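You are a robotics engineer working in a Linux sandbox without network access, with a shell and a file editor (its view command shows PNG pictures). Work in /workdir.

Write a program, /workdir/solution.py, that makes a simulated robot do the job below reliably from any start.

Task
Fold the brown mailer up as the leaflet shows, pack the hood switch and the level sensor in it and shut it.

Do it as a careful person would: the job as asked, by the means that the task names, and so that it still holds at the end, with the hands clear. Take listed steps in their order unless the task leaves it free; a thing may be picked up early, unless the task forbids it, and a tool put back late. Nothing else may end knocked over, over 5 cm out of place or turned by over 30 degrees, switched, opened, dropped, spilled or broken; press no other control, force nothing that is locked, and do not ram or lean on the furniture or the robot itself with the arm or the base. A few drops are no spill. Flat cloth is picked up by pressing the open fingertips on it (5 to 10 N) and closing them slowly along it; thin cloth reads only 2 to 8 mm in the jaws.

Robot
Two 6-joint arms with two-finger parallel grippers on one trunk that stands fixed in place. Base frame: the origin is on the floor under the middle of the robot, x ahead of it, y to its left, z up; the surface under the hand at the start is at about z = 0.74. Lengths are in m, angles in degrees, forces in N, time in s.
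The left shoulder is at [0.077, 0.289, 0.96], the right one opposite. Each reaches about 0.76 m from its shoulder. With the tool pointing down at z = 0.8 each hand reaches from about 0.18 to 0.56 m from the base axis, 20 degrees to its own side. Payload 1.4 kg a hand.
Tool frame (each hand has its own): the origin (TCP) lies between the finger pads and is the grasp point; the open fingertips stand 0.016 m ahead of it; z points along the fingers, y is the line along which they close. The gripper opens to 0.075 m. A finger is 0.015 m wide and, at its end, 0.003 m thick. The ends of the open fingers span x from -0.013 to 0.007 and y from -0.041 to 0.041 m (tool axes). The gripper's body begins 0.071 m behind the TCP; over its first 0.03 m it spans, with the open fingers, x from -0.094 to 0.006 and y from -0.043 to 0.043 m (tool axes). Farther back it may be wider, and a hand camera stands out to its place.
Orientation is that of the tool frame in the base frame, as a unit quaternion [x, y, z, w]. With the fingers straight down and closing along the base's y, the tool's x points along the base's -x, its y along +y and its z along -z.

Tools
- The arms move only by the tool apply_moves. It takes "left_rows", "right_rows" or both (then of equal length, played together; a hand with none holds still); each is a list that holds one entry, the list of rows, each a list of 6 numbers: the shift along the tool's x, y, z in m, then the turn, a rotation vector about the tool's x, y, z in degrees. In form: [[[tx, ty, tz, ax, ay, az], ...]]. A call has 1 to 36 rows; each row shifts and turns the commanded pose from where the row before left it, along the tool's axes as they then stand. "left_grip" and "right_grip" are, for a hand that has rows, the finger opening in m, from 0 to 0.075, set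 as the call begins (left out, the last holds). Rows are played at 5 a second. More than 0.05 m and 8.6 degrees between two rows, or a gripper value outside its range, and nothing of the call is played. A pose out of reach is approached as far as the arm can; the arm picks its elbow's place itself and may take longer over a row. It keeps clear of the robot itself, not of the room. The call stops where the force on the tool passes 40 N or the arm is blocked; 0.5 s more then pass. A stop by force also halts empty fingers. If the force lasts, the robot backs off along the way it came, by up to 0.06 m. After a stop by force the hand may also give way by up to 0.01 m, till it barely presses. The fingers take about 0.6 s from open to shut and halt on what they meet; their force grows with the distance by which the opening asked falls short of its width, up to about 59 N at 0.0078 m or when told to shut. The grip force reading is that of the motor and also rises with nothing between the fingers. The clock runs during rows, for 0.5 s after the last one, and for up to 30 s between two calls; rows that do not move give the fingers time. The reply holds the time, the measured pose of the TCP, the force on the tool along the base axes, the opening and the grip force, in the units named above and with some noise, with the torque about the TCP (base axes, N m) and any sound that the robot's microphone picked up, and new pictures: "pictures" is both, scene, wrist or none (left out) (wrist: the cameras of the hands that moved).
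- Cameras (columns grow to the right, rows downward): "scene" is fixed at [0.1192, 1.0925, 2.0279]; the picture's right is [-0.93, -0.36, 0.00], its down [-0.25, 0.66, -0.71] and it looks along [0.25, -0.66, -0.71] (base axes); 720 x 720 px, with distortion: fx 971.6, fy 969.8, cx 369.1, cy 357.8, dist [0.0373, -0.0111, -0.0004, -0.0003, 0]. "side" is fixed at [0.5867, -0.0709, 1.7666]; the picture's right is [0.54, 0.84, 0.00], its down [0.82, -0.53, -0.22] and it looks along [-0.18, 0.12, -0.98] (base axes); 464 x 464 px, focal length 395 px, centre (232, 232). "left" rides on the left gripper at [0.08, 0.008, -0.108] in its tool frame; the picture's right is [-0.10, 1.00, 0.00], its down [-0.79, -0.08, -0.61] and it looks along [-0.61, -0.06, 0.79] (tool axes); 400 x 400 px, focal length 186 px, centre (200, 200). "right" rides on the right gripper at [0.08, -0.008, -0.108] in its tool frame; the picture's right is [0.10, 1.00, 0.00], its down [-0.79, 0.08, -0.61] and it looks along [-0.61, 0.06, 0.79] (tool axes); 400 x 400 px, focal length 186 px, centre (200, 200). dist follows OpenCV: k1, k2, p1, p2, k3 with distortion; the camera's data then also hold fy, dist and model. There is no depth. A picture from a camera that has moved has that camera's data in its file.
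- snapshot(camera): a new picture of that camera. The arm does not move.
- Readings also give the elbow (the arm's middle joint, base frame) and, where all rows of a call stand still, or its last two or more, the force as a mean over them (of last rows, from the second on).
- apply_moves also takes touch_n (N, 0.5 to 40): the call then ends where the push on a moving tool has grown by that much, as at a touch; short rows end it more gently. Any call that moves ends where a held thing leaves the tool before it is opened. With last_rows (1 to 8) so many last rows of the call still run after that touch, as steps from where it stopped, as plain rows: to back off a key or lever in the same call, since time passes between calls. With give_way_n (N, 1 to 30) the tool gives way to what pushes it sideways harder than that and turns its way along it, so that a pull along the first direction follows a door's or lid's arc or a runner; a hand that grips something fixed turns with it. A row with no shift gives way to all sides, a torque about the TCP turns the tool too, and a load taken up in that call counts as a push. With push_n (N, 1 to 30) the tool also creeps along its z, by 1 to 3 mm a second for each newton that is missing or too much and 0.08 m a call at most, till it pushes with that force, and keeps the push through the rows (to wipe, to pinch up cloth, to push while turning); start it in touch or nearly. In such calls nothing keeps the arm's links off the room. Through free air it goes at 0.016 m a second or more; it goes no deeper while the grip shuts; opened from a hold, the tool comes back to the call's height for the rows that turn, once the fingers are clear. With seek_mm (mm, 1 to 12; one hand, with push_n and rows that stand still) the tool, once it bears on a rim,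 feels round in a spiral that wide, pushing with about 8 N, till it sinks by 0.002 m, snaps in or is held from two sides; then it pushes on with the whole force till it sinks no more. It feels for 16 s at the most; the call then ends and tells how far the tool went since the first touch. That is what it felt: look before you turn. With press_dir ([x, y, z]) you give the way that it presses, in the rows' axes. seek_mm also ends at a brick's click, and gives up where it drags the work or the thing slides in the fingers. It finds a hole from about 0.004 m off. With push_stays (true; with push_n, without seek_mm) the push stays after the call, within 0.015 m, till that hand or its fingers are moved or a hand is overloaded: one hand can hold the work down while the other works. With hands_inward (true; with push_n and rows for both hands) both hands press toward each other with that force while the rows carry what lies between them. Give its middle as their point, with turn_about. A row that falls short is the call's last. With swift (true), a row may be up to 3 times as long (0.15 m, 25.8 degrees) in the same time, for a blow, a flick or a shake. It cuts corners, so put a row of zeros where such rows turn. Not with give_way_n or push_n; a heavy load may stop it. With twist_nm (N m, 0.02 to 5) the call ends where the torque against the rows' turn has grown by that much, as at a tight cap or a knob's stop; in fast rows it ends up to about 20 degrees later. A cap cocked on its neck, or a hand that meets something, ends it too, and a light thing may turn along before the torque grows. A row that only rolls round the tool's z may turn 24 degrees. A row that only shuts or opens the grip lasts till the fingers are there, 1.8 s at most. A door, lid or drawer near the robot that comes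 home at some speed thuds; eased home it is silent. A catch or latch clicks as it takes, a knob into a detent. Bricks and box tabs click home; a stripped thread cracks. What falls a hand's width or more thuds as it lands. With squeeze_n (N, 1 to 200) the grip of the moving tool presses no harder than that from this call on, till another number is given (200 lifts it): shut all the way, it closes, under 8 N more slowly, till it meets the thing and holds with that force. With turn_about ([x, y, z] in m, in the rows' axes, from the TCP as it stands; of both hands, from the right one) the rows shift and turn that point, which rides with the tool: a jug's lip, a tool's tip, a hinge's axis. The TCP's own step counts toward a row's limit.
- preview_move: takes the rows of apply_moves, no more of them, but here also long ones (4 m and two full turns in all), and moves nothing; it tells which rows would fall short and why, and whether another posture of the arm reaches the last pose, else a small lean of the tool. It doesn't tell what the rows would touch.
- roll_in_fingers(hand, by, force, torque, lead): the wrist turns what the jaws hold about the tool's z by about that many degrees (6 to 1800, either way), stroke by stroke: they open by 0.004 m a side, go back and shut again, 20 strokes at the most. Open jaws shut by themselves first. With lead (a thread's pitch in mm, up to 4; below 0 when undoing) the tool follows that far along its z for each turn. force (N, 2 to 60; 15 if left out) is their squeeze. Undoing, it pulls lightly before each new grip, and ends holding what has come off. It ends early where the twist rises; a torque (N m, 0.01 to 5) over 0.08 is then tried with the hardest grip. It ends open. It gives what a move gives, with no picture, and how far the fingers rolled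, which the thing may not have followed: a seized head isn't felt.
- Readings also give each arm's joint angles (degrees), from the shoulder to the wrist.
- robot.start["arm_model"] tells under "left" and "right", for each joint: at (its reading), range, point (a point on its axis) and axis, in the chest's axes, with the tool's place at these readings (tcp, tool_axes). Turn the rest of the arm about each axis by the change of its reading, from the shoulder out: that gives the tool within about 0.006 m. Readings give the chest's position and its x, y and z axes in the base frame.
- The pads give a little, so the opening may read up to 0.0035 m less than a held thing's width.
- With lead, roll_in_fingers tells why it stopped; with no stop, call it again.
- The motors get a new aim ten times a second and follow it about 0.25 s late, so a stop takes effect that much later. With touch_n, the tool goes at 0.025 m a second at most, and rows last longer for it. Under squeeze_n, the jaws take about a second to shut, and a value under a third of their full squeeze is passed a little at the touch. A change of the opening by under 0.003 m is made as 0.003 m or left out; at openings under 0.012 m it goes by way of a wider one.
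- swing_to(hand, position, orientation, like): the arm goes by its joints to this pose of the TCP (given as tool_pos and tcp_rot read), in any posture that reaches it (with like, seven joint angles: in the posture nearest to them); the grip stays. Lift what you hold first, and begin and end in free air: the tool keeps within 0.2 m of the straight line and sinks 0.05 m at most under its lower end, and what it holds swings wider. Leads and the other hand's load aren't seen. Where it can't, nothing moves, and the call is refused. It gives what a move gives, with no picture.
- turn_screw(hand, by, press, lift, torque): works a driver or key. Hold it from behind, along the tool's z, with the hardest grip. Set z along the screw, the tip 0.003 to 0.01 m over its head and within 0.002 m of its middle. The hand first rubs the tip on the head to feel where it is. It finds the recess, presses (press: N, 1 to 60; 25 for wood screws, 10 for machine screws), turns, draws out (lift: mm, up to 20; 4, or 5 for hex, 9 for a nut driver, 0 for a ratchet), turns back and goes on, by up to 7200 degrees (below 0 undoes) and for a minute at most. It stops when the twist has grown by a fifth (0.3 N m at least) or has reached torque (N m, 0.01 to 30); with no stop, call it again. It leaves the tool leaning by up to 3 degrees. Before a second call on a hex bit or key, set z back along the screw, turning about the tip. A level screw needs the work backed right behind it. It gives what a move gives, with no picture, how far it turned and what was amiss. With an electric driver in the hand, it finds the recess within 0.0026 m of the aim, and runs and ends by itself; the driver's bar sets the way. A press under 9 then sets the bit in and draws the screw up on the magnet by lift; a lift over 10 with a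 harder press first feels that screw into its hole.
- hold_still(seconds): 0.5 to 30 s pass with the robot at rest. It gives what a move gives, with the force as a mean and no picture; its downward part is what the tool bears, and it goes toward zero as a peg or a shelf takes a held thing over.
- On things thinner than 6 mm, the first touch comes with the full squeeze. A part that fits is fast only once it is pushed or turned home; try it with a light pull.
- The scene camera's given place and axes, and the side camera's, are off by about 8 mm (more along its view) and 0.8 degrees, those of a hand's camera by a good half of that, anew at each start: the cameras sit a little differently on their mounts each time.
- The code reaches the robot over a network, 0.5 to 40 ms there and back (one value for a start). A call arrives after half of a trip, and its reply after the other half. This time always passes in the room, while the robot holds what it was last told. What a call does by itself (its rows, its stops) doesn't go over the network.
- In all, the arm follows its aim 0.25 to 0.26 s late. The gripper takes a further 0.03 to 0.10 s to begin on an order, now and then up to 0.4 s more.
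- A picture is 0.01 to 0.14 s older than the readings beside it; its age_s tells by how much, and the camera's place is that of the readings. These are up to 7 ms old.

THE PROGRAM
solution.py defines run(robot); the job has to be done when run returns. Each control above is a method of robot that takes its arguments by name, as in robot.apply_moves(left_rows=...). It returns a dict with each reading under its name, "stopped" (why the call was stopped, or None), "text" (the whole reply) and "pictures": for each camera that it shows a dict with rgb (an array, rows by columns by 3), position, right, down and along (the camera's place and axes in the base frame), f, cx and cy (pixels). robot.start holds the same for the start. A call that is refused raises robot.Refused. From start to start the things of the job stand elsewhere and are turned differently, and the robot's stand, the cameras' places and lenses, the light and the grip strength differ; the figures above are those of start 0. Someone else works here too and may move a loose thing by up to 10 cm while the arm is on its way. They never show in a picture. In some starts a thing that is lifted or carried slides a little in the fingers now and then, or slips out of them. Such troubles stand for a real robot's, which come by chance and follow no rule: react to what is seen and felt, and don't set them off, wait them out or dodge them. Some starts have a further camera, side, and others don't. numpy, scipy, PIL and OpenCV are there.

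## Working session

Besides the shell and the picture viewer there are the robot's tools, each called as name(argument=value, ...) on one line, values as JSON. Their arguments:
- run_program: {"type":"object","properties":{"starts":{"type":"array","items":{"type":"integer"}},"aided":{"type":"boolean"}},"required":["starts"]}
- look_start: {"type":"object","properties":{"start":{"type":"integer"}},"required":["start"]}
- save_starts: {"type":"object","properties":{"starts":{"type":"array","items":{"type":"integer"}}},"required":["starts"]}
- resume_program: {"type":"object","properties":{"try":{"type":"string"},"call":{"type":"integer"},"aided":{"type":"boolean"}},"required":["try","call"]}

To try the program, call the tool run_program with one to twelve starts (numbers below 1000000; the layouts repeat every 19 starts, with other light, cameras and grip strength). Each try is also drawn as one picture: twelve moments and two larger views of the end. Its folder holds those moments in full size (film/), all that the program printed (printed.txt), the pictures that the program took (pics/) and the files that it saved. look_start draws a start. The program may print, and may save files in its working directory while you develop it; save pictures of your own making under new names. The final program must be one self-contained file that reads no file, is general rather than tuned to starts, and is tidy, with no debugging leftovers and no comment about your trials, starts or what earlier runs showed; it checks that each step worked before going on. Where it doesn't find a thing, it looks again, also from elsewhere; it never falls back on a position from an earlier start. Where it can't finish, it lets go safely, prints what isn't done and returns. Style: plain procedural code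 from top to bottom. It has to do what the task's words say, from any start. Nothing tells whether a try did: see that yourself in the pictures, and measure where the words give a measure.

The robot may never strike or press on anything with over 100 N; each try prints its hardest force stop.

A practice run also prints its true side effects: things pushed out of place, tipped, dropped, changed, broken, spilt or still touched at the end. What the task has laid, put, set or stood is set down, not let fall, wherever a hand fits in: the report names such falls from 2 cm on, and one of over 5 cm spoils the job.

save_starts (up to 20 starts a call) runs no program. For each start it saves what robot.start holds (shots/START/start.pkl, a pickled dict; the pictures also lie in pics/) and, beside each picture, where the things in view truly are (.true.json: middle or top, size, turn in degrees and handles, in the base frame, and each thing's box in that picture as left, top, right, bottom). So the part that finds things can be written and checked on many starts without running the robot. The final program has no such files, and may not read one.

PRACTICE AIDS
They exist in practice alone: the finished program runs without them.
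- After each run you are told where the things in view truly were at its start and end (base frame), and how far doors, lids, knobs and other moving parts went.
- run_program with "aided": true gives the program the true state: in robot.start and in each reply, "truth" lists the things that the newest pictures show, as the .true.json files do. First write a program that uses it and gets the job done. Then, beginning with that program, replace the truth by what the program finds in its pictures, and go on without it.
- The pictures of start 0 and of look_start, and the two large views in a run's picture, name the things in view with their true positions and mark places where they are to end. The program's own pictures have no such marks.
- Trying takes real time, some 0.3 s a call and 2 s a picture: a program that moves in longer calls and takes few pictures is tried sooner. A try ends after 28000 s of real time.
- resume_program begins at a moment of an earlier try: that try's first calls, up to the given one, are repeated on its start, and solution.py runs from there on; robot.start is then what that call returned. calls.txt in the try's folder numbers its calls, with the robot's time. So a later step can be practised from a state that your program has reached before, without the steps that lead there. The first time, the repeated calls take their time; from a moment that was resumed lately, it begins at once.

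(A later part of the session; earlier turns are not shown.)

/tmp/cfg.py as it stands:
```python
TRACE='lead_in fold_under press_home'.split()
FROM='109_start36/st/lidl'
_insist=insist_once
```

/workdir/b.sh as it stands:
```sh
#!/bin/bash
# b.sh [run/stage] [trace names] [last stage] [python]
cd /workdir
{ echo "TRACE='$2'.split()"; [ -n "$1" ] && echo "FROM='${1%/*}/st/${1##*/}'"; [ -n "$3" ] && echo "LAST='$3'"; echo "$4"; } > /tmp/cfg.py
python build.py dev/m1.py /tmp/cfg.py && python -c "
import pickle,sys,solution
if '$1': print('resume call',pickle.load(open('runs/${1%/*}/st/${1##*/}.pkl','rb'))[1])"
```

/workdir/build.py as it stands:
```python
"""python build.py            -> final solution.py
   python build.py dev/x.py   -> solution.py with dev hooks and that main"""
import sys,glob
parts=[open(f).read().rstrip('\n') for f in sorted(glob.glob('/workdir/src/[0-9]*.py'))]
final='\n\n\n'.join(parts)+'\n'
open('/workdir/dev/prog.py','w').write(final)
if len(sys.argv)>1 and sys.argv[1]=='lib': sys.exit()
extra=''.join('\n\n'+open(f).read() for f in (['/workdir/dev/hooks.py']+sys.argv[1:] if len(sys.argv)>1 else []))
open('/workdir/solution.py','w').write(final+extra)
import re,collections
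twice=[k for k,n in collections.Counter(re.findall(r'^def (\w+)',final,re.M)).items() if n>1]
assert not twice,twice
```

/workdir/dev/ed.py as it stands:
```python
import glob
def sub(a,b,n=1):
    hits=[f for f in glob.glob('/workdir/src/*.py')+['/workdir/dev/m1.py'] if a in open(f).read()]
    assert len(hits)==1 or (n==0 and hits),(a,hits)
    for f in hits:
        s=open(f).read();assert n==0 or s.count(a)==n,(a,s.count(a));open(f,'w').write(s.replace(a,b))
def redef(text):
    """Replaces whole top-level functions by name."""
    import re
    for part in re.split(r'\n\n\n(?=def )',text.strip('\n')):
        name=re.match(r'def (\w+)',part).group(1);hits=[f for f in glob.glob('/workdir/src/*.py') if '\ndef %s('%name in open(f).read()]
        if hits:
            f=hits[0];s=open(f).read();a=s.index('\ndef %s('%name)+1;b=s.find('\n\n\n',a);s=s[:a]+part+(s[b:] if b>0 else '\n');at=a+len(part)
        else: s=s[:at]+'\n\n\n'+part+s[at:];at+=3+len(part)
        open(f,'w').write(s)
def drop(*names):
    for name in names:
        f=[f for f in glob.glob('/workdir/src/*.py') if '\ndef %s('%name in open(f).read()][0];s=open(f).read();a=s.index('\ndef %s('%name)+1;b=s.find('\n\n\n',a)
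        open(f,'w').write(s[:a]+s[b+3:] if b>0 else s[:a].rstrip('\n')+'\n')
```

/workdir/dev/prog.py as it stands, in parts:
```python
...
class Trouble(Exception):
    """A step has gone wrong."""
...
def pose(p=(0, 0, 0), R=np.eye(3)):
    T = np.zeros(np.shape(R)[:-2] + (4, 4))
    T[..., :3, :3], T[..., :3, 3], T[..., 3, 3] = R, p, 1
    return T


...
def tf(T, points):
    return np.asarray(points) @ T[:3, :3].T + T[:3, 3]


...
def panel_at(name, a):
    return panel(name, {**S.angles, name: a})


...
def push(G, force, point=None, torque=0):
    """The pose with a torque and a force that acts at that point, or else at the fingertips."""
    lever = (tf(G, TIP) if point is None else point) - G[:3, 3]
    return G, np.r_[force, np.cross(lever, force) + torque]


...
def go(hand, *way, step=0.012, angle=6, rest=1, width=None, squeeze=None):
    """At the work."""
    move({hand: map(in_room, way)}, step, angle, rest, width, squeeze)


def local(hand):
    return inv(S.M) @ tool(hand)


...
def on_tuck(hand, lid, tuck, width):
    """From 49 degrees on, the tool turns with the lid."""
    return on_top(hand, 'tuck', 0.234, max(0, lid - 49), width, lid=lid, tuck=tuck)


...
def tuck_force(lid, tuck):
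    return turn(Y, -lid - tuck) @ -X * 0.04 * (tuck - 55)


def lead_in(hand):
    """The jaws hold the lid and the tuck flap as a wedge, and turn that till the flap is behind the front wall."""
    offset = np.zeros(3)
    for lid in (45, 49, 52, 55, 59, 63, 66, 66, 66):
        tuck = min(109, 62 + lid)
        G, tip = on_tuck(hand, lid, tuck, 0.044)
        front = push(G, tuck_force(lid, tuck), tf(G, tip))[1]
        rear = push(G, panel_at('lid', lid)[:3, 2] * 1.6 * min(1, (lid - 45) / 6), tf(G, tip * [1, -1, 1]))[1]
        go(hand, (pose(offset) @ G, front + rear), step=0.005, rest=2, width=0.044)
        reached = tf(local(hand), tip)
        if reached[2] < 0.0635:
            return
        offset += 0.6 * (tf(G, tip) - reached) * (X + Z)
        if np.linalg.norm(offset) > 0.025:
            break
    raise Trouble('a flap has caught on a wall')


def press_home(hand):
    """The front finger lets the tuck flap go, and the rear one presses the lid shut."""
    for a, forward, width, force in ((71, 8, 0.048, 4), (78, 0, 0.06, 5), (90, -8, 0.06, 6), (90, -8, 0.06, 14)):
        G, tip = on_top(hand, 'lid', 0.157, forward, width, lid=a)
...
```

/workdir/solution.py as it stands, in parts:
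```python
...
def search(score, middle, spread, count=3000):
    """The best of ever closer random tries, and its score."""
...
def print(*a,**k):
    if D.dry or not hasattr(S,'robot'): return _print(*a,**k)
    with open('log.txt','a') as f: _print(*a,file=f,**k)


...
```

```bash
cd /workdir && cat runs/117_start36/log.txt | cut -c1-150 | tail -28; cat src/45_room.py src/70_parts.py
```

```text
-- lidl 506
#512 787s  0.79 [391 -43 13] e[-2 -0 0.0] rw=91/88
#525 807s lid 0.83 [390 -37 12] e[-1 0 0.0] lid=22/23 rt=94/91 ri=85/89
  #527 l [-24 -17 200] [46 -18 200] L37 w70.0/0 F -6 8 -3 
  #529 l [-19 -12 162] [51 -12 161] L37 w70.0/0 F 0 0 4 
  #531 l [-26 -15 150] [44 -15 149] L37 w70.0/0 F 8 -8 1  lid=24
  #533 l [-37 -16 134] [33 -16 133] L37 w70.0/0 F 7 -6 1  lid=32 tuck=66
  #535 l [-41 -16 115] [19 -15 115] L38 w60.0/1 F 5 -6 0  lid=39 tuck=80
  #537 l [-42 -16 101] [9 -16 101] L38 w50.4/1 F 0 -1 6  lid=46 tuck=89
  #539 l [-34 -16 94] [10 -16 95] L38 w43.6/1 F -2 0 7  lid=48 tuck=106
  #541 l [-39 -18 90] [5 -18 91] L39 w44.0/3 F 0 1 8  lid=52 tuck=104
  #543 l [-41 -18 82] [3 -18 84] L39 w44.4/4 F 1 -1 10  lid=60 tuck=102
  #545 l [-41 -18 81] [2 -19 86] L39 w44.0/2 F 3 -6 4 
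  #547 l [-43 -21 77] [1 -22 84] L41 w44.8/7 F -1 3 15 
  #549 l [-41 -24 73] [3 -24 84] L42 w44.8/8 F -2 6 18  F=91 tuck=106
  #552 l [-44 -24 57] [-2 -24 70] L43 w44.0/3 F -2 2 13  lid=76 tuck=101
  #554 l [-50 -10 66] [-3 -9 72] L38 w48.0/0 F 0 -1 -2 
  #556 l [-64 -7 62] [-4 -7 61] L36 w60.4/1 F -4 6 3  lid=87 tuck=92
  #558 l [-64 -8 65] [-5 -7 56] L37 w60.0/0 F -6 7 8  F=89 lid=92 tuck=88
  #560 l [-66 -6 64] [-7 -6 55] L38 w60.0/0 F 6 -4 10 
  #563 l [-65 -13 128] [-6 -13 119] L39 w60.0/0 F -1 1 -6 
#569 855s lid 0.77 [390 -36 12] e[-0 -0 -0.0] lid=92/86 ri=85/89
The mailer is folded, packed and shut.
# ---------------------------------------------------------------- the table, the leaflet and the two parts

# Points on the leaflet's page in mm, leftward and upward: on its brown drawings, and on the paper round them.
DRAWN = [(-90, 22), (-140, 22), (-190, 22), (-90, 73), (-140, 73), (-190, 73), (38, 56), (15, 77), (-25, 27),
         (-45, 48), (165, 68), (135, 65), (105, 55), (160, 220), (130, 222), (100, 225)]
PAPER = [(v, h) for v in (-180, -100, 0, 135) for h in (2, 98)] + [(v, h) for v in (-214, -67, 68, 205) for h in (25, 70)]
SLANT = 30


def like_table(view):
    return (view.hue > S.brown[view.camera] - 0.43) | (view.light > np.log(225))


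def find_table(views):
    """The table's outline as rows of an inward normal and an offset."""
    grid = table_grid(np.arange(0.05, 0.9, 0.005), np.arange(-0.75, 0.75, 0.005))
    votes = sum(sample(np.float32(like_table(view) - 0.5) * view.clear, pixels(view, grid)) for view in views)
    top = cv2.morphologyEx(np.uint8(votes > 0), cv2.MORPH_OPEN, np.ones((15, 15)))
    contours = cv2.findContours(top, cv2.RETR_EXTERNAL, cv2.CHAIN_APPROX_SIMPLE)[0]
    columns, rows = cv2.approxPolyDP(cv2.convexHull(max(contours, key=cv2.contourArea)), 1.5, True)[:, 0].T
    corners = grid[rows, columns]
    inward = np.cross(Z, unit(np.roll(corners, -1, 0) - corners))
    inward *= np.sign(((corners.mean(0) - corners) * inward).sum(1))[:, None]
    return inward, (inward * corners).sum(1)


def table_room(points):
    return (points @ S.table[0].T - S.table[1]).min(-1)


def find_leaflet(views):
    left, up = np.transpose(DRAWN + PAPER) / 1000
    points = np.c_[up * cs(SLANT)[1], left, up * cs(SLANT)[0]]
    signs = np.repeat([1, -1], [len(DRAWN), len(PAPER)]) / len(points)
    best, score = search(lambda tries: sum(sample(view.card, pixels(view, placed(tries, points))) @ signs
                                           for view in views), (0.68, 0, 0), (0.27, 0.5, 45), 12000)
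    return on_table(*best), score


def leaflet_room(points):
    u, v, z = np.moveaxis(tf(inv(S.leaflet), points), -1, 0)
    return np.max([z * cs(SLANT)[1] - u * cs(SLANT)[0], abs(v) - 0.21, z - 0.265, u - 0.2], 0)


def ring(length, width):
    """Points round a rectangle on top of a part."""
    steps, ends = np.linspace(-0.5, 0.5, 7), (-0.5, 0.5)
    return np.vstack([block(steps, ends, (1,)), block(ends, steps[1::2], (1,))]) * [length, width, 0.016]


def spot_part(name, view):
    """How plainly and where the switch's black-framed label or the sensor's blue bar shows."""
    dark = name == 'hood switch'
    layer = view.light if dark else 2.5 * np.minimum(view.hue, S.brown[view.camera] - 0.4)
    if not dark:
        layer = np.where(view.light > np.median(view.light) - 0.6, layer, layer.max())

    def contrast(tries):
        def level(length, width, caution=0):
            values = sample(layer, pixels(view, placed(tries, ring(length, width))))
            return values.mean(1) + caution * values.std(1)

        if dark:
            return np.minimum(level(0.029, 0.013, -1), level(0.08, 0.065) + 0.1) - level(0.044, 0.027, 0.6)
        return level(0.034, 0.018) - level(0.021, 0.006)

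    grid = table_grid(np.arange(0.12, 0.8, 0.003), np.arange(-0.7, 0.7, 0.003), 0.016)
    places = pixels(view, grid)
    usable = (sample(view.clear, places) > 0.9) & (table_room(grid) > 0.008) & (leaflet_room(grid) > 0)
    seen = sample(layer, places)
    mark = np.float32(np.clip(np.median(np.r_[seen[usable], 0]) - seen - (0.5 if dark else 0.1), 0, 1) * usable)
    mark = cv2.GaussianBlur(mark, (0, 0), 5 if dark else 2) - cv2.GaussianBlur(mark, (0, 0), 12)
    mark *= cv2.erode(np.uint8(usable), np.ones((9, 9))) / np.linalg.norm(grid - view.pose[:3, 3], axis=-1)
    finds = []
    for _ in range(4):
        p = grid.reshape(-1, 3)[mark.argmax()]
        finds.append(search(contrast, np.r_[p[:2], 0], (0.025, 0.025, 100), 1500))
        mark[np.linalg.norm(grid - p, axis=-1) < 0.05] = -1
    best, plain = max(finds, key=lambda find: find[1])
    return plain, on_table(*best)
# ---------------------------------------------------------------- the two parts

# name: the width that the jaws read, and the turn of the grip from the long axis
PARTS = {'hood switch': (0.0295, 0), 'level sensor': (0.0464, 28)}
PACK_LEAN = 36


def homeward(hand, p):
    return (LINKS[0] * [1, SIDE[hand], 1] - p) * [1, 1, 0]


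def nearer_hand(p):
    return HANDS[int(p[1] < 0)]


def find_part(name):
    """Looks from close above, first where the part was last seen and then ever farther from there."""
    last = S.part[name][:3, 3]
    places = [last] + sorted(block((0.32, 0.52), (-0.5, -0.24, 0.24, 0.5), (TABLE,)),
                             key=lambda p: np.linalg.norm(p - last))
    for p in places:
        for _ in range(2):
            hand = nearer_hand(p)
            home = homeward(hand, p)
            slant = np.interp(np.linalg.norm(home), [0.3, 0.6], [0, 35])
            park(OTHER[hand])
            move({hand: [drawn_back(grasp(p, lean((unit(home), slant)), np.cross(Z, home), home), 0.14)]},
                 rest=2, width=0.075, squeeze=200)
            plain, T = spot_part(name, develop(snap(hand)))
            if plain < 0.3:
                break
            if np.linalg.norm(T[:3, 3] - p) < 0.06 and plain > 0.45:
                S.part[name] = T
                return T
            p = T[:3, 3]
    raise Trouble('the %s was not found' % name)


def part_grasp(bearing, slant):
    """In the frame of the part's label."""
    toward = np.r_[cs(bearing), 0]
    return grasp(Z * 0.003 - toward * slant / 7000, lean((toward, slant)), np.cross(Z, toward), toward, 0.002)


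def best_grasp(name, hand, T, slants):
    options = [part_grasp(end + way * PARTS[name][1], slant) for slant in slants for end in (0, 180) for way in (1, -1)]
    eases = [np.minimum(np.minimum(ease(hand, T @ G), ease(hand, T @ pose(Z * 0.08) @ G)), 25) for G in options]
    return np.array(options)[np.argmax(eases, 0)], np.max(eases, 0)


def rake(hand, p):
    """Draws a part that lies too far off nearer, with the fingertips behind it."""
    home = unit(homeward(hand, p))
    G = grasp(p - home * 0.055 + Z * 0.004, lean((home, 33)), np.cross(Z, home), home, 0.007)
    move({hand: [pose(Z * 0.05) @ G]}, width=0.02, squeeze=200)
    move({hand: [G, pose(home * 0.11) @ G, pose(home * 0.1 + Z * 0.06) @ G]}, 0.012)


def holds(hand, name):
    return -0.005 < opening(hand) - PARTS[name][0] < 0.009


def pick(name, slants):
    """Takes hold of the part where it lies; tells with which hand, and the grasp."""
    for _ in range(5):
        T = find_part(name)
        hand = nearer_hand(T[:3, 3])
        G, easy = best_grasp(name, hand, T, slants)
        if easy < 8:
            rake(hand, T[:3, 3])
            continue
        move({hand: [T @ pose(Z * 0.05) @ G]})
        move({hand: [T @ G]}, 0.015, rest=1)
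        grip(hand, 0, 5, 30)
        if holds(hand, name):
            return hand, G
        let_go(hand, 0.075)
        move({hand: [T @ pose(Z * 0.07) @ G]})
    raise Trouble('the %s could not be picked up' % name)


def set_aside(name):
    """Moves the part out of the way of the blank and the hands, to where it is easily picked up later."""
    for _ in range(3):
        if abs(find_part(name)[1, 3]) > 0.42:
            break
        hand, G = pick(name, (0, 20, PACK_LEAN))
        T = S.part[name]

        def score(tries):
            there = on_table(*tries.T)
            return softest([ease(hand, there @ G), best_grasp(name, hand, there, (PACK_LEAN,))[1],
                            table_room(there[:, :3, 3]) * 250, (abs(tries[:, 1]) - 0.4) * 400])

        there = on_table(*search(score, (0.42, SIDE[hand] * 0.44, spot_of(T)[2]), (0.1, 0.04, 60), 500)[0])
        move({hand: [T @ pose(Z * 0.012) @ G, there @ pose(Z * 0.012) @ G, there @ G]}, 0.02, rest=1)
        if holds(hand, name):
            S.part[name] = there
        let_go(hand, 0.075)
        move({hand: [there @ pose(Z * 0.07) @ G]})


def over_floor(v, z):
    return pose([-0.002 - z / 20, v, CARD + z]) @ part_grasp(180, PACK_LEAN)


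def put_in(name):
    """Sets the part down in the mailer, beside whatever lies there already."""
    work = [(hand, over_floor(SIDE[hand] * 0.035, z)) for hand in HANDS for z in (0, 0.08)]
    if min(ease(hand, S.M @ G) for hand, G in work) < 4:
        steady('left', 'lid', work + holding('right'))
    for hand in HANDS:
        release(hand)
    hand, G = pick(name, (PACK_LEAN,))
    taken = S.packed.mean() if len(S.packed) else -SIDE[hand] * 0.031
    v = np.clip(taken - np.copysign(0.064, taken), -0.038, 0.038)
    beside = pose(-X * 0.02) @ over_floor(SIDE[hand] * 0.18, 0.012)
    look(OTHER[hand])
    S.holds[hand] = 'part'
    go(hand, inv(S.M) @ S.part[name] @ pose(Z * 0.012) @ G, beside, step=0.025)
    if holds(hand, name):
        go(hand, pose(Z * 0.066) @ beside, over_floor(v, 0.078), step=0.03)
        look()
    if holds(hand, name):
        go(hand, over_floor(v, 0.07), over_floor(v, 0))
    S.part[name] = pose(tool(hand)[:3, 3] * [1, 1, 0] + Z * TABLE)
    S.holds[hand] = None
    let_go(hand, opening(hand) + 0.012)
    go(hand, pose([-0.004, 0, 0.09]) @ local(hand), step=0.025, rest=0)


def labels_inside():
    """Looks into the mailer; tells how far to the left each pale patch of 2 by 2 mm on its floor lies."""
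    hand = nearer_hand(S.M[:3, 3])
    park(OTHER[hand])
    go(hand, poke(hand, [-0.025, -SIDE[hand] * 0.03, 0.12], 100, 12, 5), step=0.04, angle=8, rest=2, width=0.075)
    view = snap(hand)
    measure_mailer([view], ())
    floor = table_grid(np.arange(-0.04, 0.04, 0.002), np.arange(-0.07, 0.07, 0.002), 0.019 - TABLE)
    hue, light, clear = [sample(layer, pixels(view, tf(S.M, floor))) for layer in (view.hue, view.light, view.clear)]
    return floor[(hue < S.brown[hand] - 0.2) & (light > np.percentile(light, 30)) & (clear > 0.5), 1]


def in_mailer(T):
    return all(abs(tf(inv(S.M), T[:3, 3]))[:2] < FLOOR[-1, :2])


def pack(name):
    if not in_mailer(S.part[name]):
        put_in(name)
    labels = labels_inside()
    if len(labels) < len(S.packed) + 130 and not in_mailer(find_part(name)):
        raise Trouble('the %s is not in the mailer' % name)
    S.packed = labels
```

```bash
cd /workdir && for r in 111 112; do echo == $r; grep -A22 "lid=2" runs/${r}_start36/log.txt | cut -c1-120 | head -22; done; python - <<'E'
import re
s=open('/workdir/runs/111_start36/solution.py').read()
for fn in ['lead_in']:
    print(re.search(r'^def '+fn+r'\(.*?(?=^def |\Z)',s,re.S|re.M).group(0))
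E
```

```text
== 111
  #530 l [-54 -15 122] [21 -14 121] L37 w75.2/0 F 10 -6 2  lid=22
  #532 l [-66 -15 114] [9 -14 114] L37 w75.2/0 F 8 -7 2  lid=34
  #534 l [-79 -15 104] [-4 -14 103] L37 w75.2/0 F 8 -5 1  lid=48
  #536 l [-59 -19 184] [16 -19 185] L38 w74.8/0 F -1 0 -5  lid=22
  #538 l [-61 161 159] [13 174 155] L34 w74.8/0 F 6 -5 1 
#540 807s lid 0.81 [391 -39 13] e[0 -0 0.1]
  #542 l [-24 -16 175] [46 -17 175] L37 w70.0/0 F -7 8 -2 
  #544 l [-26 -14 153] [44 -14 152] L37 w70.0/0 F 7 -6 2 
  #546 l [-38 -16 132] [32 -16 131] L38 w70.0/0 F 5 -5 1  lid=31 tuck=70
  #548 l [-43 -17 115] [17 -17 115] L38 w60.0/1 F 6 -7 1  lid=38 tuck=80
  #550 l [-38 -16 102] [12 -16 102] L38 w50.4/1 F 0 0 6  lid=43 tuck=94
  #552 l [-32 -17 96] [13 -16 97] L38 w44.4/1 F 0 0 7  tuck=110
  #554 l [-36 -19 91] [8 -19 91] L39 w44.0/3 F 0 2 8  lid=49
  #556 l [-43 -18 77] [1 -19 80] L39 w44.4/3 F 2 -3 6  lid=64 tuck=105
  #558 l [-43 -18 74] [1 -18 79] L39 w44.4/4 F 4 -7 3  lid=66
  #560 l [-44 -17 67] [0 -18 75] L39 w44.4/4 F 4 -7 1  lid=70 tuck=103
  #563 l [-45 -17 58] [-3 -18 71] L41 w44.0/2 F 3 -8 1  lid=76 tuck=101
  #565 l [-51 -8 66] [-3 -7 71] L37 w48.0/1 F -3 3 0 
  #567 l [-63 -5 62] [-3 -4 61] L36 w60.4/1 F -3 4 3  lid=87 tuck=93
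  #569 l [-63 -6 65] [-4 -4 56] L37 w60.0/0 F -6 8 7  lid=92 tuck=88
  #571 l [-65 -6 63] [-6 -4 54] L37 w60.0/0 F -4 8 16 
  #574 l [-64 -13 128] [-4 -13 120] L39 w60.0/0 F 0 -1 -5 
== 112
#525 807s lid 0.81 [390 -38 12] e[-0 -0 0.3] lid=23/24 rt=94/91 ri=85/89
  #527 l [-25 -17 200] [45 -18 200] L37 w70.0/0 F -6 8 -2 
  #529 l [-21 -12 160] [49 -11 159] L37 w70.0/0 F 0 -1 4 
  #531 l [-27 -16 150] [43 -16 149] L37 w70.0/0 F 8 -8 1  lid=25
  #533 l [-38 -16 132] [32 -17 132] L38 w70.0/0 F 7 -7 1  lid=32 tuck=67
  #535 l [-42 -17 115] [18 -17 115] L38 w60.0/1 F 5 -6 0  lid=39 tuck=79
  #537 l [-41 -17 102] [10 -17 101] L38 w50.4/1 F 0 -1 6  lid=46 tuck=88
  #539 l [-36 -17 96] [9 -17 96] L38 w45.2/1 F -2 0 7  lid=48 tuck=101
  #541 l [-31 -17 88] [14 -17 89] L39 w44.4/2 F -1 0 8  tuck=118
  #543 l [-33 -18 83] [11 -18 87] L39 w44.4/2 F 5 -7 2  lid=52
  #545 l [-35 -19 79] [9 -18 85] L40 w44.4/3 F 5 -6 2  lid=55
  #547 l [-37 -19 71] [7 -18 81] L41 w44.8/3 F 4 -5 2  lid=60
  #549 l [-38 -20 65] [5 -18 78] L42 w44.8/4 F 2 0 7  lid=64
  #551 l [-38 -19 59] [4 -18 75] L43 w44.8/3 F 0 0 7  lid=68
  #553 l [-46 -13 68] [1 -13 74] L38 w47.6/1 F -4 6 4  lid=70 tuck=104
  #555 l [-61 -11 65] [-1 -11 65] L37 w60.0/1 F -4 5 4  lid=82 tuck=97
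  #557 l [-61 -11 64] [-2 -10 56] L38 w59.6/0 F -5 7 8  lid=92 tuck=88
  #559 l [-64 -9 64] [-5 -9 55] L38 w59.6/0 F 4 -3 10 
  #562 l [-68 -15 126] [-10 -15 117] L38 w59.6/0 F -1 0 -5 
#568 855s lid 0.84 [390 -38 13] e[-1 -0 0.1] lid=92/86
The mailer is folded, packed and shut.
def lead_in(hand, force):
    """The jaws hold the lid and the tuck flap as a wedge, and turn that till the flap is behind the front wall."""
    offset = np.zeros(3)
    for lid, tuck, share in ((45, 107, 0), (49, 110, 0.4), (52, 111, 1), (55, 111, 1), (60, 111, 1), (66, 110, 1)):
        G, tip = on_tuck(hand, lid, tuck, 0.044)
        front = push(G, tuck_force(lid, tuck), tf(G, tip))[1]
        rear = push(G, panel_at('lid', lid)[:3, 2] * share * force, tf(G, tip * [1, -1, 1]))[1]
        go(hand, (pose(offset) @ G, front + rear), step=0.005, rest=2, width=0.044)
        offset += 0.6 * (tf(G, tip) - tf(local(hand), tip)) * (X + Z)
```

```bash
cd /workdir && PYTHONPATH=dev python - <<'E'
from ed import *
redef('''
def lead_in(hand):
    """The jaws hold the lid and the tuck flap as a wedge, and turn that till the flap is behind the front wall."""
    offset, lid = np.zeros(3), 45
    for _ in range(14):
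        tuck = min(111, 62 + lid)
        G, tip = on_tuck(hand, lid, tuck, 0.044)
        front = push(G, tuck_force(lid, tuck), tf(G, tip))[1]
        rear = push(G, panel_at('lid', lid)[:3, 2] * min(1.6, 0.2 * (lid - 45)), tf(G, tip * [1, -1, 1]))[1]
        go(hand, (pose(offset) @ G, front + rear), step=0.005, rest=2, width=0.044)
        reached = tf(local(hand), tip)
        if reached[2] < 0.0635:
            return
        lag = (tf(G, tip) - reached) * (X + Z)
        offset += 0.6 * lag
        if np.linalg.norm(offset) > 0.025:
            break
        if lag[0] < 0.0025:
            lid = min(66, lid + 3.5)
    raise Trouble('a flap has caught on a wall')
''')
sub("""    columns, rows = cv2.approxPolyDP""","""    if not contours:
        raise Trouble('the table was not found')
    columns, rows = cv2.approxPolyDP""")
E
./b.sh 109_start36/lidl "lead_in fold_under press_home" "" "_insist=insist_once"
```

```text
resume call 506
```

resume_program(try="109_start36", call=506, aided=true)

```text
start 36: the program ran to its end; ended at 851 s after 60 calls; force stops 0; side effects: none; picture: runs/118_start36/film.png
truly, at the start (base frame, m): brown mailer middle [0.246, 0.059, 0.741], turned -80.0 degrees; hood switch middle [0.269, 0.34, 0.748], turned -92.0 degrees; brown mailer inside top [0.25, 0.059, 0.743], turned -80.0 degrees; level sensor middle [0.395, -0.221, 0.748], turned -101.0 degrees; brown mailer right back ear middle [0.338, -0.033, 0.741], turned to 0.0 degrees (shut 90.0, open 0.0); brown mailer right wall top middle [0.271, -0.086, 0.741], turned to -0.0 degrees (shut 90.0, open 0.0); brown mailer right inner wall middle [0.277, -0.116, 0.741], turned to -0.0 degrees (shut 90.0, open 0.0); brown mailer right outer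 wall middle [0.266, -0.056, 0.741], turned to -0.0 degrees (shut 90.0, open 0.0); brown mailer right lid wing middle [0.412, -0.011, 0.741], turned to 0.0 degrees (shut 90.0, open 0.0); brown mailer right front ear middle [0.19, -0.059, 0.741], turned to -0.0 degrees (shut 90.0, open 0.0); brown mailer back wall middle [0.322, 0.072, 0.741], turned to -0.0 degrees (shut 90.0, open 0.0); brown mailer left back ear middle [0.302, 0.176, 0.741], turned to 0.0 degrees (shut 90.0, open 0.0); brown mailer left lid wing middle [0.379, 0.18, 0.741], turned to 0.0 degrees (shut 90.0, open 0.0); brown mailer lid middle [0.395, 0.085, 0.741], turned to -0.0 degrees (shut 90.0, open 0.0); brown mailer left wall top middle [0.221, 0.203, 0.741], turned to -0.0 degrees (shut 90.0, open 0.0); brown mailer left inner wall middle [0.216, 0.233, 0.741], turned to -0.0 degrees (shut 90.0, open 0.0)
truly, at the end (base frame, m): brown mailer middle [0.39, -0.036, 0.741], turned -78.0 degrees; hood switch middle [0.375, -0.005, 0.751], turned -167.0 degrees; brown mailer inside top [0.394, -0.035, 0.743], turned -78.0 degrees; level sensor middle [0.385, -0.068, 0.751], turned -17.0 degrees; brown mailer right wall top middle [0.409, -0.119, 0.796], turned to 94.1 degrees (shut 90.0, open 0.0); brown mailer left wall top middle [0.372, 0.047, 0.797], turned to 87.6 degrees (shut 90.0, open 0.0); brown mailer right outer wall middle [0.41, -0.122, 0.769], turned to 89.5 degrees (shut 90.0, open 0.0); brown mailer right lid wing middle [0.408, -0.11, 0.774], turned to 91.0 degrees (shut 90.0, open 0.0); brown mailer left outer wall middle [0.371, 0.051, 0.769], turned to 89.5 degrees (shut 90.0, open 0.0); brown mailer right inner wall middle [0.408, -0.115, 0.769], turned to 85.2 degrees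 (shut 90.0, open 0.0); brown mailer left lid wing middle [0.375, 0.04, 0.774], turned to 90.0 degrees (shut 90.0, open 0.0); brown mailer left inner wall middle [0.373, 0.044, 0.77], turned to 91.7 degrees (shut 90.0, open 0.0); brown mailer right back ear middle [0.436, -0.113, 0.767], turned to 89.7 degrees (shut 90.0, open 0.0); brown mailer lid middle [0.391, -0.036, 0.794], turned to 91.5 degrees (shut 90.0, open 0.0); brown mailer front wall middle [0.342, -0.046, 0.769], turned to 89.2 degrees (shut 90.0, open 0.0); brown mailer tuck flap middle [0.345, -0.046, 0.768], turned to 88.0 degrees (shut 90.0, open 0.0)
truly, parts that move: brown mailer right back ear turns from 90 (shut) to 0 (open) degrees: 0 at the start, 0 to 90.6 on the way, 89.7 at the end; brown mailer right wall top turns from 90 (shut) to 0 (open) degrees: -0 at the start, -0 to 94.2 on the way, 94.1 at the end; brown mailer right inner wall turns from 90 (shut) to 0 (open) degrees: -0 at the start, -0 to 89.1 on the way, 85.2 at the end; brown mailer right outer wall turns from 90 (shut) to 0 (open) degrees: -0 at the start, -0 to 90.5 on the way, 89.5 at the end; brown mailer right lid wing turns from 90 (shut) to 0 (open) degrees: 0 at the start, 0 to 91 on the way, 91 at the end; brown mailer right front ear turns from 90 (shut) to 0 (open) degrees: -0 at the start, -0 to 89.5 on the way, 89.4 at the end; brown mailer back wall turns from 90 (shut) to 0 (open) degrees: -0 at the start, -0 to 91.4 on the way, 91.2 at the end; brown mailer left back ear turns from 90 (shut) to 0 (open) degrees: 0 at the start, 0 to 0 on the way, 0 at the end
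The mailer is folded, packed and shut.
```

```bash
cd /workdir && cat runs/118_start36/log.txt | cut -c1-120 | tail -22; ./b.sh "" "lead_in fold_under"
```

```text
-- lidl 506
#512 787s  0.81 [391 -43 13] e[-2 -0 0.1] rw=91/88
#525 806s lid 0.83 [390 -36 13] e[-0 0 0.3] lid=22/22 rt=94/91 ri=85/89
  #527 l [-22 -16 201] [48 -17 200] L37 w70.0/0 F -6 9 -4 
  #529 l [-17 -11 162] [53 -11 161] L36 w70.0/0 F 1 -2 4 
  #531 l [-25 -16 151] [45 -16 150] L37 w70.0/0 F 8 -8 1  lid=24
  #533 l [-36 -17 135] [34 -17 134] L38 w70.0/0 F 6 -8 2  lid=32 tuck=65
  #535 l [-41 -16 116] [19 -16 116] L38 w60.0/0 F 6 -7 1  lid=40 tuck=77
  #537 l [-41 -16 102] [9 -16 102] L38 w50.4/1 F 1 1 8  lid=48 tuck=87
  #539 l [-34 -17 95] [10 -17 95] L38 w44.4/2 F -2 -1 7  tuck=106
  #541 l [-36 -17 89] [8 -17 89] L39 w44.0/2 F -3 2 8  lid=53 tuck=108
  #543 l [-38 -17 84] [5 -17 87] L39 w44.0/3 F 4 -7 3  lid=57
  #545 l [-41 -17 75] [3 -18 80] L39 w44.4/3 F 1 -3 6  lid=64
  #547 l [-41 -17 69] [3 -17 77] L40 w44.4/3 F 3 -6 2  lid=67
  #549 l [-42 -17 64] [1 -17 74] L40 w44.4/4 F 1 -4 4  lid=71
  #551 l [-48 -12 68] [0 -11 75] L38 w48.8/1 F 1 1 -1  tuck=103
  #553 l [-62 -9 62] [-3 -9 61] L37 w59.6/1 F -4 6 4  lid=86 tuck=94
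  #555 l [-61 -10 64] [-2 -8 56] L37 w59.6/0 F -6 7 7  lid=92 tuck=88
  #557 l [-63 -8 64] [-4 -7 55] L38 w59.6/0 F 5 -4 11 
  #560 l [-65 -15 125] [-6 -15 116] L39 w59.6/0 F 0 -2 -4 
#566 851s lid 0.85 [390 -36 13] e[-1 -0 0.0] lid=92/86
The mailer is folded, packed and shut.
```

run_program(starts=[66,67,68,69,70,71,72,73,75,82,83,84], aided=true)

```text
start 66: the program ran to its end; ended at 726 s after 360 calls; force stops 1, the hardest at 40 N; side effects: none; picture: runs/119_start66/film.png
truly, at the start (base frame, m): brown mailer middle [0.463, -0.087, 0.741], turned -104.0 degrees; hood switch middle [0.57, 0.149, 0.748], turned -113.0 degrees; brown mailer inside top [0.467, -0.088, 0.743], turned -104.0 degrees; level sensor middle [0.437, -0.504, 0.748], turned -78.0 degrees; brown mailer right inner wall middle [0.421, -0.259, 0.741], turned to -0.0 degrees (shut 90.0, open 0.0); brown mailer right wall top middle [0.428, -0.23, 0.741], turned to -0.0 degrees (shut 90.0, open 0.0); brown mailer right front ear middle [0.365, -0.172, 0.741], turned to -0.0 degrees (shut 90.0, open 0.0)
truly, at the end (base frame, m): brown mailer middle [0.347, 0.082, 0.787], turned -82.0 degrees; hood switch middle [0.47, 0.451, 0.748], turned -54.0 degrees; brown mailer inside top [0.35, 0.082, 0.784], turned -82.0 degrees; level sensor middle [0.437, -0.504, 0.748], turned -78.0 degrees; brown mailer left front ear middle [0.349, 0.169, 0.827], turned to 87.3 degrees (shut 90.0, open 0.0); brown mailer right front ear middle [0.375, -0.004, 0.827], turned to 80.2 degrees (shut 90.0, open 0.0); brown mailer right wall top middle [0.405, -0.038, 0.803], turned to 38.4 degrees (shut 90.0, open 0.0); brown mailer left inner wall middle [0.323, 0.257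, 0.788], turned to 1.0 degrees (shut 90.0, open 0.0); brown mailer left wall top middle [0.327, 0.227, 0.788], turned to 0.9 degrees (shut 90.0, open 0.0); brown mailer right inner wall middle [0.415, -0.012, 0.809], turned to 70.9 degrees (shut 90.0, open 0.0); brown mailer left outer wall middle [0.331, 0.197, 0.788], turned to 1.0 degrees (shut 90.0, open 0.0); brown mailer right outer wall middle [0.381, -0.022, 0.795], turned to 45.6 degrees (shut 90.0, open 0.0); brown mailer front wall middle [0.353, 0.083, 0.846], turned to 82.9 degrees (shut 90.0, open 0.0); brown mailer left lid wing middle [0.444, 0.194, 0.769], turned to -1.5 degrees (shut 90.0, open 0.0); brown mailer left back ear middle [0.379, 0.17, 0.763], turned to 96.4 degrees (shut 90.0, open 0.0); brown mailer right back ear middle [0.404, 0.003, 0.763], turned to 85.1 degrees (shut 90.0, open 0.0)
truly, parts that move: brown mailer right inner wall turns from 90 (shut) to 0 (open) degrees: -0 at the start, -0.4 to 122.8 on the way, 70.9 at the end; brown mailer right wall top turns from 90 (shut) to 0 (open) degrees: -0 at the start, -0.4 to 73.4 on the way, 38.4 at the end; brown mailer right front ear turns from 90 (shut) to 0 (open) degrees: -0 at the start, -29.2 to 139.8 on the way, 80.2 at the end; brown mailer right outer wall turns from 90 (shut) to 0 (open) degrees: -0 at the start, -0.8 to 92.2 on the way, 45.6 at the end; brown mailer front wall turns from 90 (shut) to 0 (open) degrees: 0 at the start, 0 to 92.9 on the way, 82.9 at the end; brown mailer left front ear turns from 90 (shut) to 0 (open) degrees: -0 at the start, -29.4 to 153.4 on the way, 87.3 at the end; brown mailer right back ear turns from 90 (shut) to 0 (open) degrees: 0 at the start, -14.3 to 172 on the way, 85.1 at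 the end; brown mailer left inner wall turns from 90 (shut) to 0 (open) degrees: -0 at the start, -0 to 2.5 on the way, 1 at the end
#111 STOP stopped in row 9 (left hand): the force on the tool passed its limit at 40 N (the readings are from after the 
trying again, since stopped in row 9 (left hand): the force on the tool passed its limit at 40 N (the readings are from after the 
trying again, since the mailer does not look as it should
trying again, since the mailer does not look as it should
trying again, since the mailer does not look as it should
trying again, since the mailer does not look as it should
Not done: folding the mailer, packing the hood switch, packing the level sensor, shutting the mailer, since the mailer does not look as it should.

start 67: the program ran to its end; ended at 707 s after 346 calls; force stops 0; side effects: none; picture: runs/119_start67/film.png
truly, at the start (base frame, m): brown mailer middle [0.408, -0.105, 0.741], turned -113.0 degrees; hood switch middle [0.495, 0.24, 0.748], turned -106.0 degrees; brown mailer inside top [0.412, -0.107, 0.743], turned -113.0 degrees; level sensor middle [0.458, -0.351, 0.748], turned -88.0 degrees; brown mailer right wall top middle [0.352, -0.241, 0.741], turned to -0.0 degrees (shut 90.0, open 0.0); brown mailer right inner wall middle [0.34, -0.268, 0.741], turned to -0.0 degrees (shut 90.0, open 0.0); brown mailer right outer wall middle [0.364, -0.212, 0.741], turned to -0.0 degrees (shut 90.0, open 0.0); brown mailer right front ear middle [0.298, -0.174, 0.741], turned to -0.0 degrees (shut 90.0, open 0.0); brown mailer right back ear middle [0.437, -0.232, 0.741], turned to 0.0 degrees (shut 90.0, open 0.0); brown mailer front wall middle [0.338, -0.076, 0.741], turned to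 0.0 degrees (shut 90.0, open 0.0); brown mailer back wall middle [0.479, -0.135, 0.741], turned to -0.0 degrees (shut 90.0, open 0.0); brown mailer right lid wing middle [0.511, -0.253, 0.741], turned to 0.0 degrees (shut 90.0, open 0.0); brown mailer lid middle [0.548, -0.164, 0.741], turned to -0.0 degrees (shut 90.0, open 0.0); brown mailer left front ear middle [0.38, 0.022, 0.741], turned to -0.0 degrees (shut 90.0, open 0.0); brown mailer left outer wall middle [0.453, 0.002, 0.741], turned to -0.0 degrees (shut 90.0, open 0.0); brown mailer left back ear middle [0.519, -0.036, 0.741], turned to 0.0 degrees (shut 90.0, open 0.0)
truly, at the end (base frame, m): brown mailer middle [0.36, 0.084, 0.788], turned -79.0 degrees; hood switch middle [0.419, 0.476, 0.748], turned -135.0 degrees; brown mailer inside top [0.362, 0.085, 0.785], turned -79.0 degrees; level sensor middle [0.394, -0.478, 0.748], turned -98.0 degrees; brown mailer left front ear middle [0.36, 0.173, 0.825], turned to 84.1 degrees (shut 90.0, open 0.0); brown mailer left inner wall middle [0.327, 0.258, 0.789], turned to 0.0 degrees (shut 90.0, open 0.0); brown mailer right front ear middle [0.392, 0.003, 0.825], turned to 86.5 degrees (shut 90.0, open 0.0); brown mailer left wall top middle [0.332, 0.229, 0.788], turned to 0.1 degrees (shut 90.0, open 0.0); brown mailer right wall top middle [0.426, -0.029, 0.802], turned to 41.9 degrees (shut 90.0, open 0.0); brown mailer left outer wall middle [0.338, 0.198, 0.788], turned to 0.6 degrees (shut 90.0, open 0.0); brown mailer right inner wall middle [0.431, -0.002, 0.806], turned to 71.3 degrees (shut 90.0, open 0.0); brown mailer right outer wall middle [0.399, -0.016, 0.795], turned to 49.6 degrees (shut 90.0, open 0.0); brown mailer front wall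 middle [0.37, 0.086, 0.845], turned to 86.3 degrees (shut 90.0, open 0.0); brown mailer left lid wing middle [0.446, 0.199, 0.773], turned to -10.0 degrees (shut 90.0, open 0.0); brown mailer left back ear middle [0.385, 0.173, 0.763], turned to 97.4 degrees (shut 90.0, open 0.0); brown mailer tuck flap middle [0.511, 0.113, 0.825], turned to -0.4 degrees (shut 90.0, open 0.0)
truly, parts that move: brown mailer right wall top turns from 90 (shut) to 0 (open) degrees: -0 at the start, -0 to 77.7 on the way, 41.9 at the end; brown mailer right inner wall turns from 90 (shut) to 0 (open) degrees: -0 at the start, -0 to 121.8 on the way, 71.3 at the end; brown mailer right outer wall turns from 90 (shut) to 0 (open) degrees: -0 at the start, -0 to 90.6 on the way, 49.6 at the end; brown mailer right front ear turns from 90 (shut) to 0 (open) degrees: -0 at the start, -27 to 152.3 on the way, 86.5 at the end; brown mailer right back ear turns from 90 (shut) to 0 (open) degrees: 0 at the start, -29.1 to 172 on the way, 84.4 at the end; brown mailer front wall turns from 90 (shut) to 0 (open) degrees: 0 at the start, 0 to 92.9 on the way, 86.3 at the end; brown mailer back wall turns from 90 (shut) to 0 (open) degrees: -0 at the start, -0 to 147.3 on the way, 71.6 at the end; brown mailer right lid wing turns from 90 (shut) to 0 (open) degrees: 0 at the start, -2.7 to 0.1 on the way, -2.7 at the end
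trying again, since the mailer does not look as it should
trying again, since the mailer does not look as it should
trying again, since the mailer does not look as it should
trying again, since the mailer does not look as it should
Not done: folding the mailer, packing the hood switch, packing the level sensor, shutting the mailer, since the mailer does not look as it should.

start 68: the program ran to its end; ended at 769 s after 477 calls; force stops 0; side effects: none; picture: runs/119_start68/film.png
truly, at the start (base frame, m): brown mailer middle [0.434, -0.189, 0.741], turned -66.0 degrees; hood switch middle [0.536, 0.177, 0.748], turned -87.0 degrees; brown mailer inside top [0.438, -0.187, 0.743], turned -66.0 degrees; level sensor middle [0.433, -0.431, 0.748], turned -124.0 degrees; brown mailer right front ear middle [0.409, -0.316, 0.741], turned to -0.0 degrees (shut 90.0, open 0.0); brown mailer front wall middle [0.365, -0.22, 0.741], turned to 0.0 degrees (shut 90.0, open 0.0); brown mailer right outer wall middle [0.482, -0.295, 0.741], turned to -0.0 degrees (shut 90.0, open 0.0); brown mailer right wall top middle [0.494, -0.323, 0.741], turned to -0.0 degrees (shut 90.0, open 0.0); brown mailer left front ear middle [0.323, -0.122, 0.741], turned to -0.0 degrees (shut 90.0, open 0.0); brown mailer right inner wall middle [0.506, -0.35, 0.741], turned to -0.0 degrees (shut 90.0, open 0.0); brown mailer right back ear middle [0.546, -0.255, 0.741], turned to 0.0 degrees (shut 90.0, open 0.0); brown mailer left outer wall middle [0.387, -0.083, 0.741], turned to -0.0 degrees (shut 90.0, open 0.0); brown mailer back wall middle [0.505, -0.158, 0.741], turned to -0.0 degrees (shut 90.0, open 0.0); brown mailer left wall top middle [0.375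, -0.055, 0.741], turned to -0.0 degrees (shut 90.0, open 0.0); brown mailer left inner wall middle [0.363, -0.027, 0.741], turned to -0.0 degrees (shut 90.0, open 0.0); brown mailer left back ear middle [0.46, -0.061, 0.741], turned to 0.0 degrees (shut 90.0, open 0.0)
truly, at the end (base frame, m): brown mailer middle [0.391, 0.037, 0.741], turned -105.0 degrees; hood switch middle [0.402, 0.069, 0.751], turned -15.0 degrees; brown mailer inside top [0.394, 0.036, 0.743], turned -105.0 degrees; level sensor middle [0.369, 0.007, 0.751], turned -44.0 degrees; brown mailer right wall top middle [0.369, -0.046, 0.797], turned to 89.7 degrees (shut 90.0, open 0.0); brown mailer left wall top middle [0.412, 0.119, 0.796], turned to 93.3 degrees (shut 90.0, open 0.0); brown mailer right outer wall middle [0.368, -0.049, 0.769], turned to 89.5 degrees (shut 90.0, open 0.0); brown mailer right front ear middle [0.342, -0.039, 0.768], turned to 89.4 degrees (shut 90.0, open 0.0); brown mailer right lid wing middle [0.372, -0.039, 0.774], turned to 89.2 degrees (shut 90.0, open 0.0); brown mailer right inner wall middle [0.37, -0.042, 0.77], turned to 89.6 degrees (shut 90.0, open 0.0); brown mailer left outer wall middle [0.413, 0.122, 0.769], turned to 89.5 degrees (shut 90.0, open 0.0); brown mailer left front ear middle [0.385, 0.126, 0.768], turned to 89.4 degrees (shut 90.0, open 0.0); brown mailer left lid wing middle [0.411, 0.11, 0.774], turned to 91.4 degrees (shut 90.0, open 0.0); brown mailer left inner wall middle [0.411, 0.115, 0.769], turned to 85.9 degrees (shut 90.0, open 0.0); brown mailer right back ear middle [0.395, -0.053, 0.767], turned to 89.4 degrees (shut 90.0, open 0.0); brown mailer left back ear middle [0.438, 0.112, 0.767], turned to 89.8 degrees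 (shut 90.0, open 0.0)
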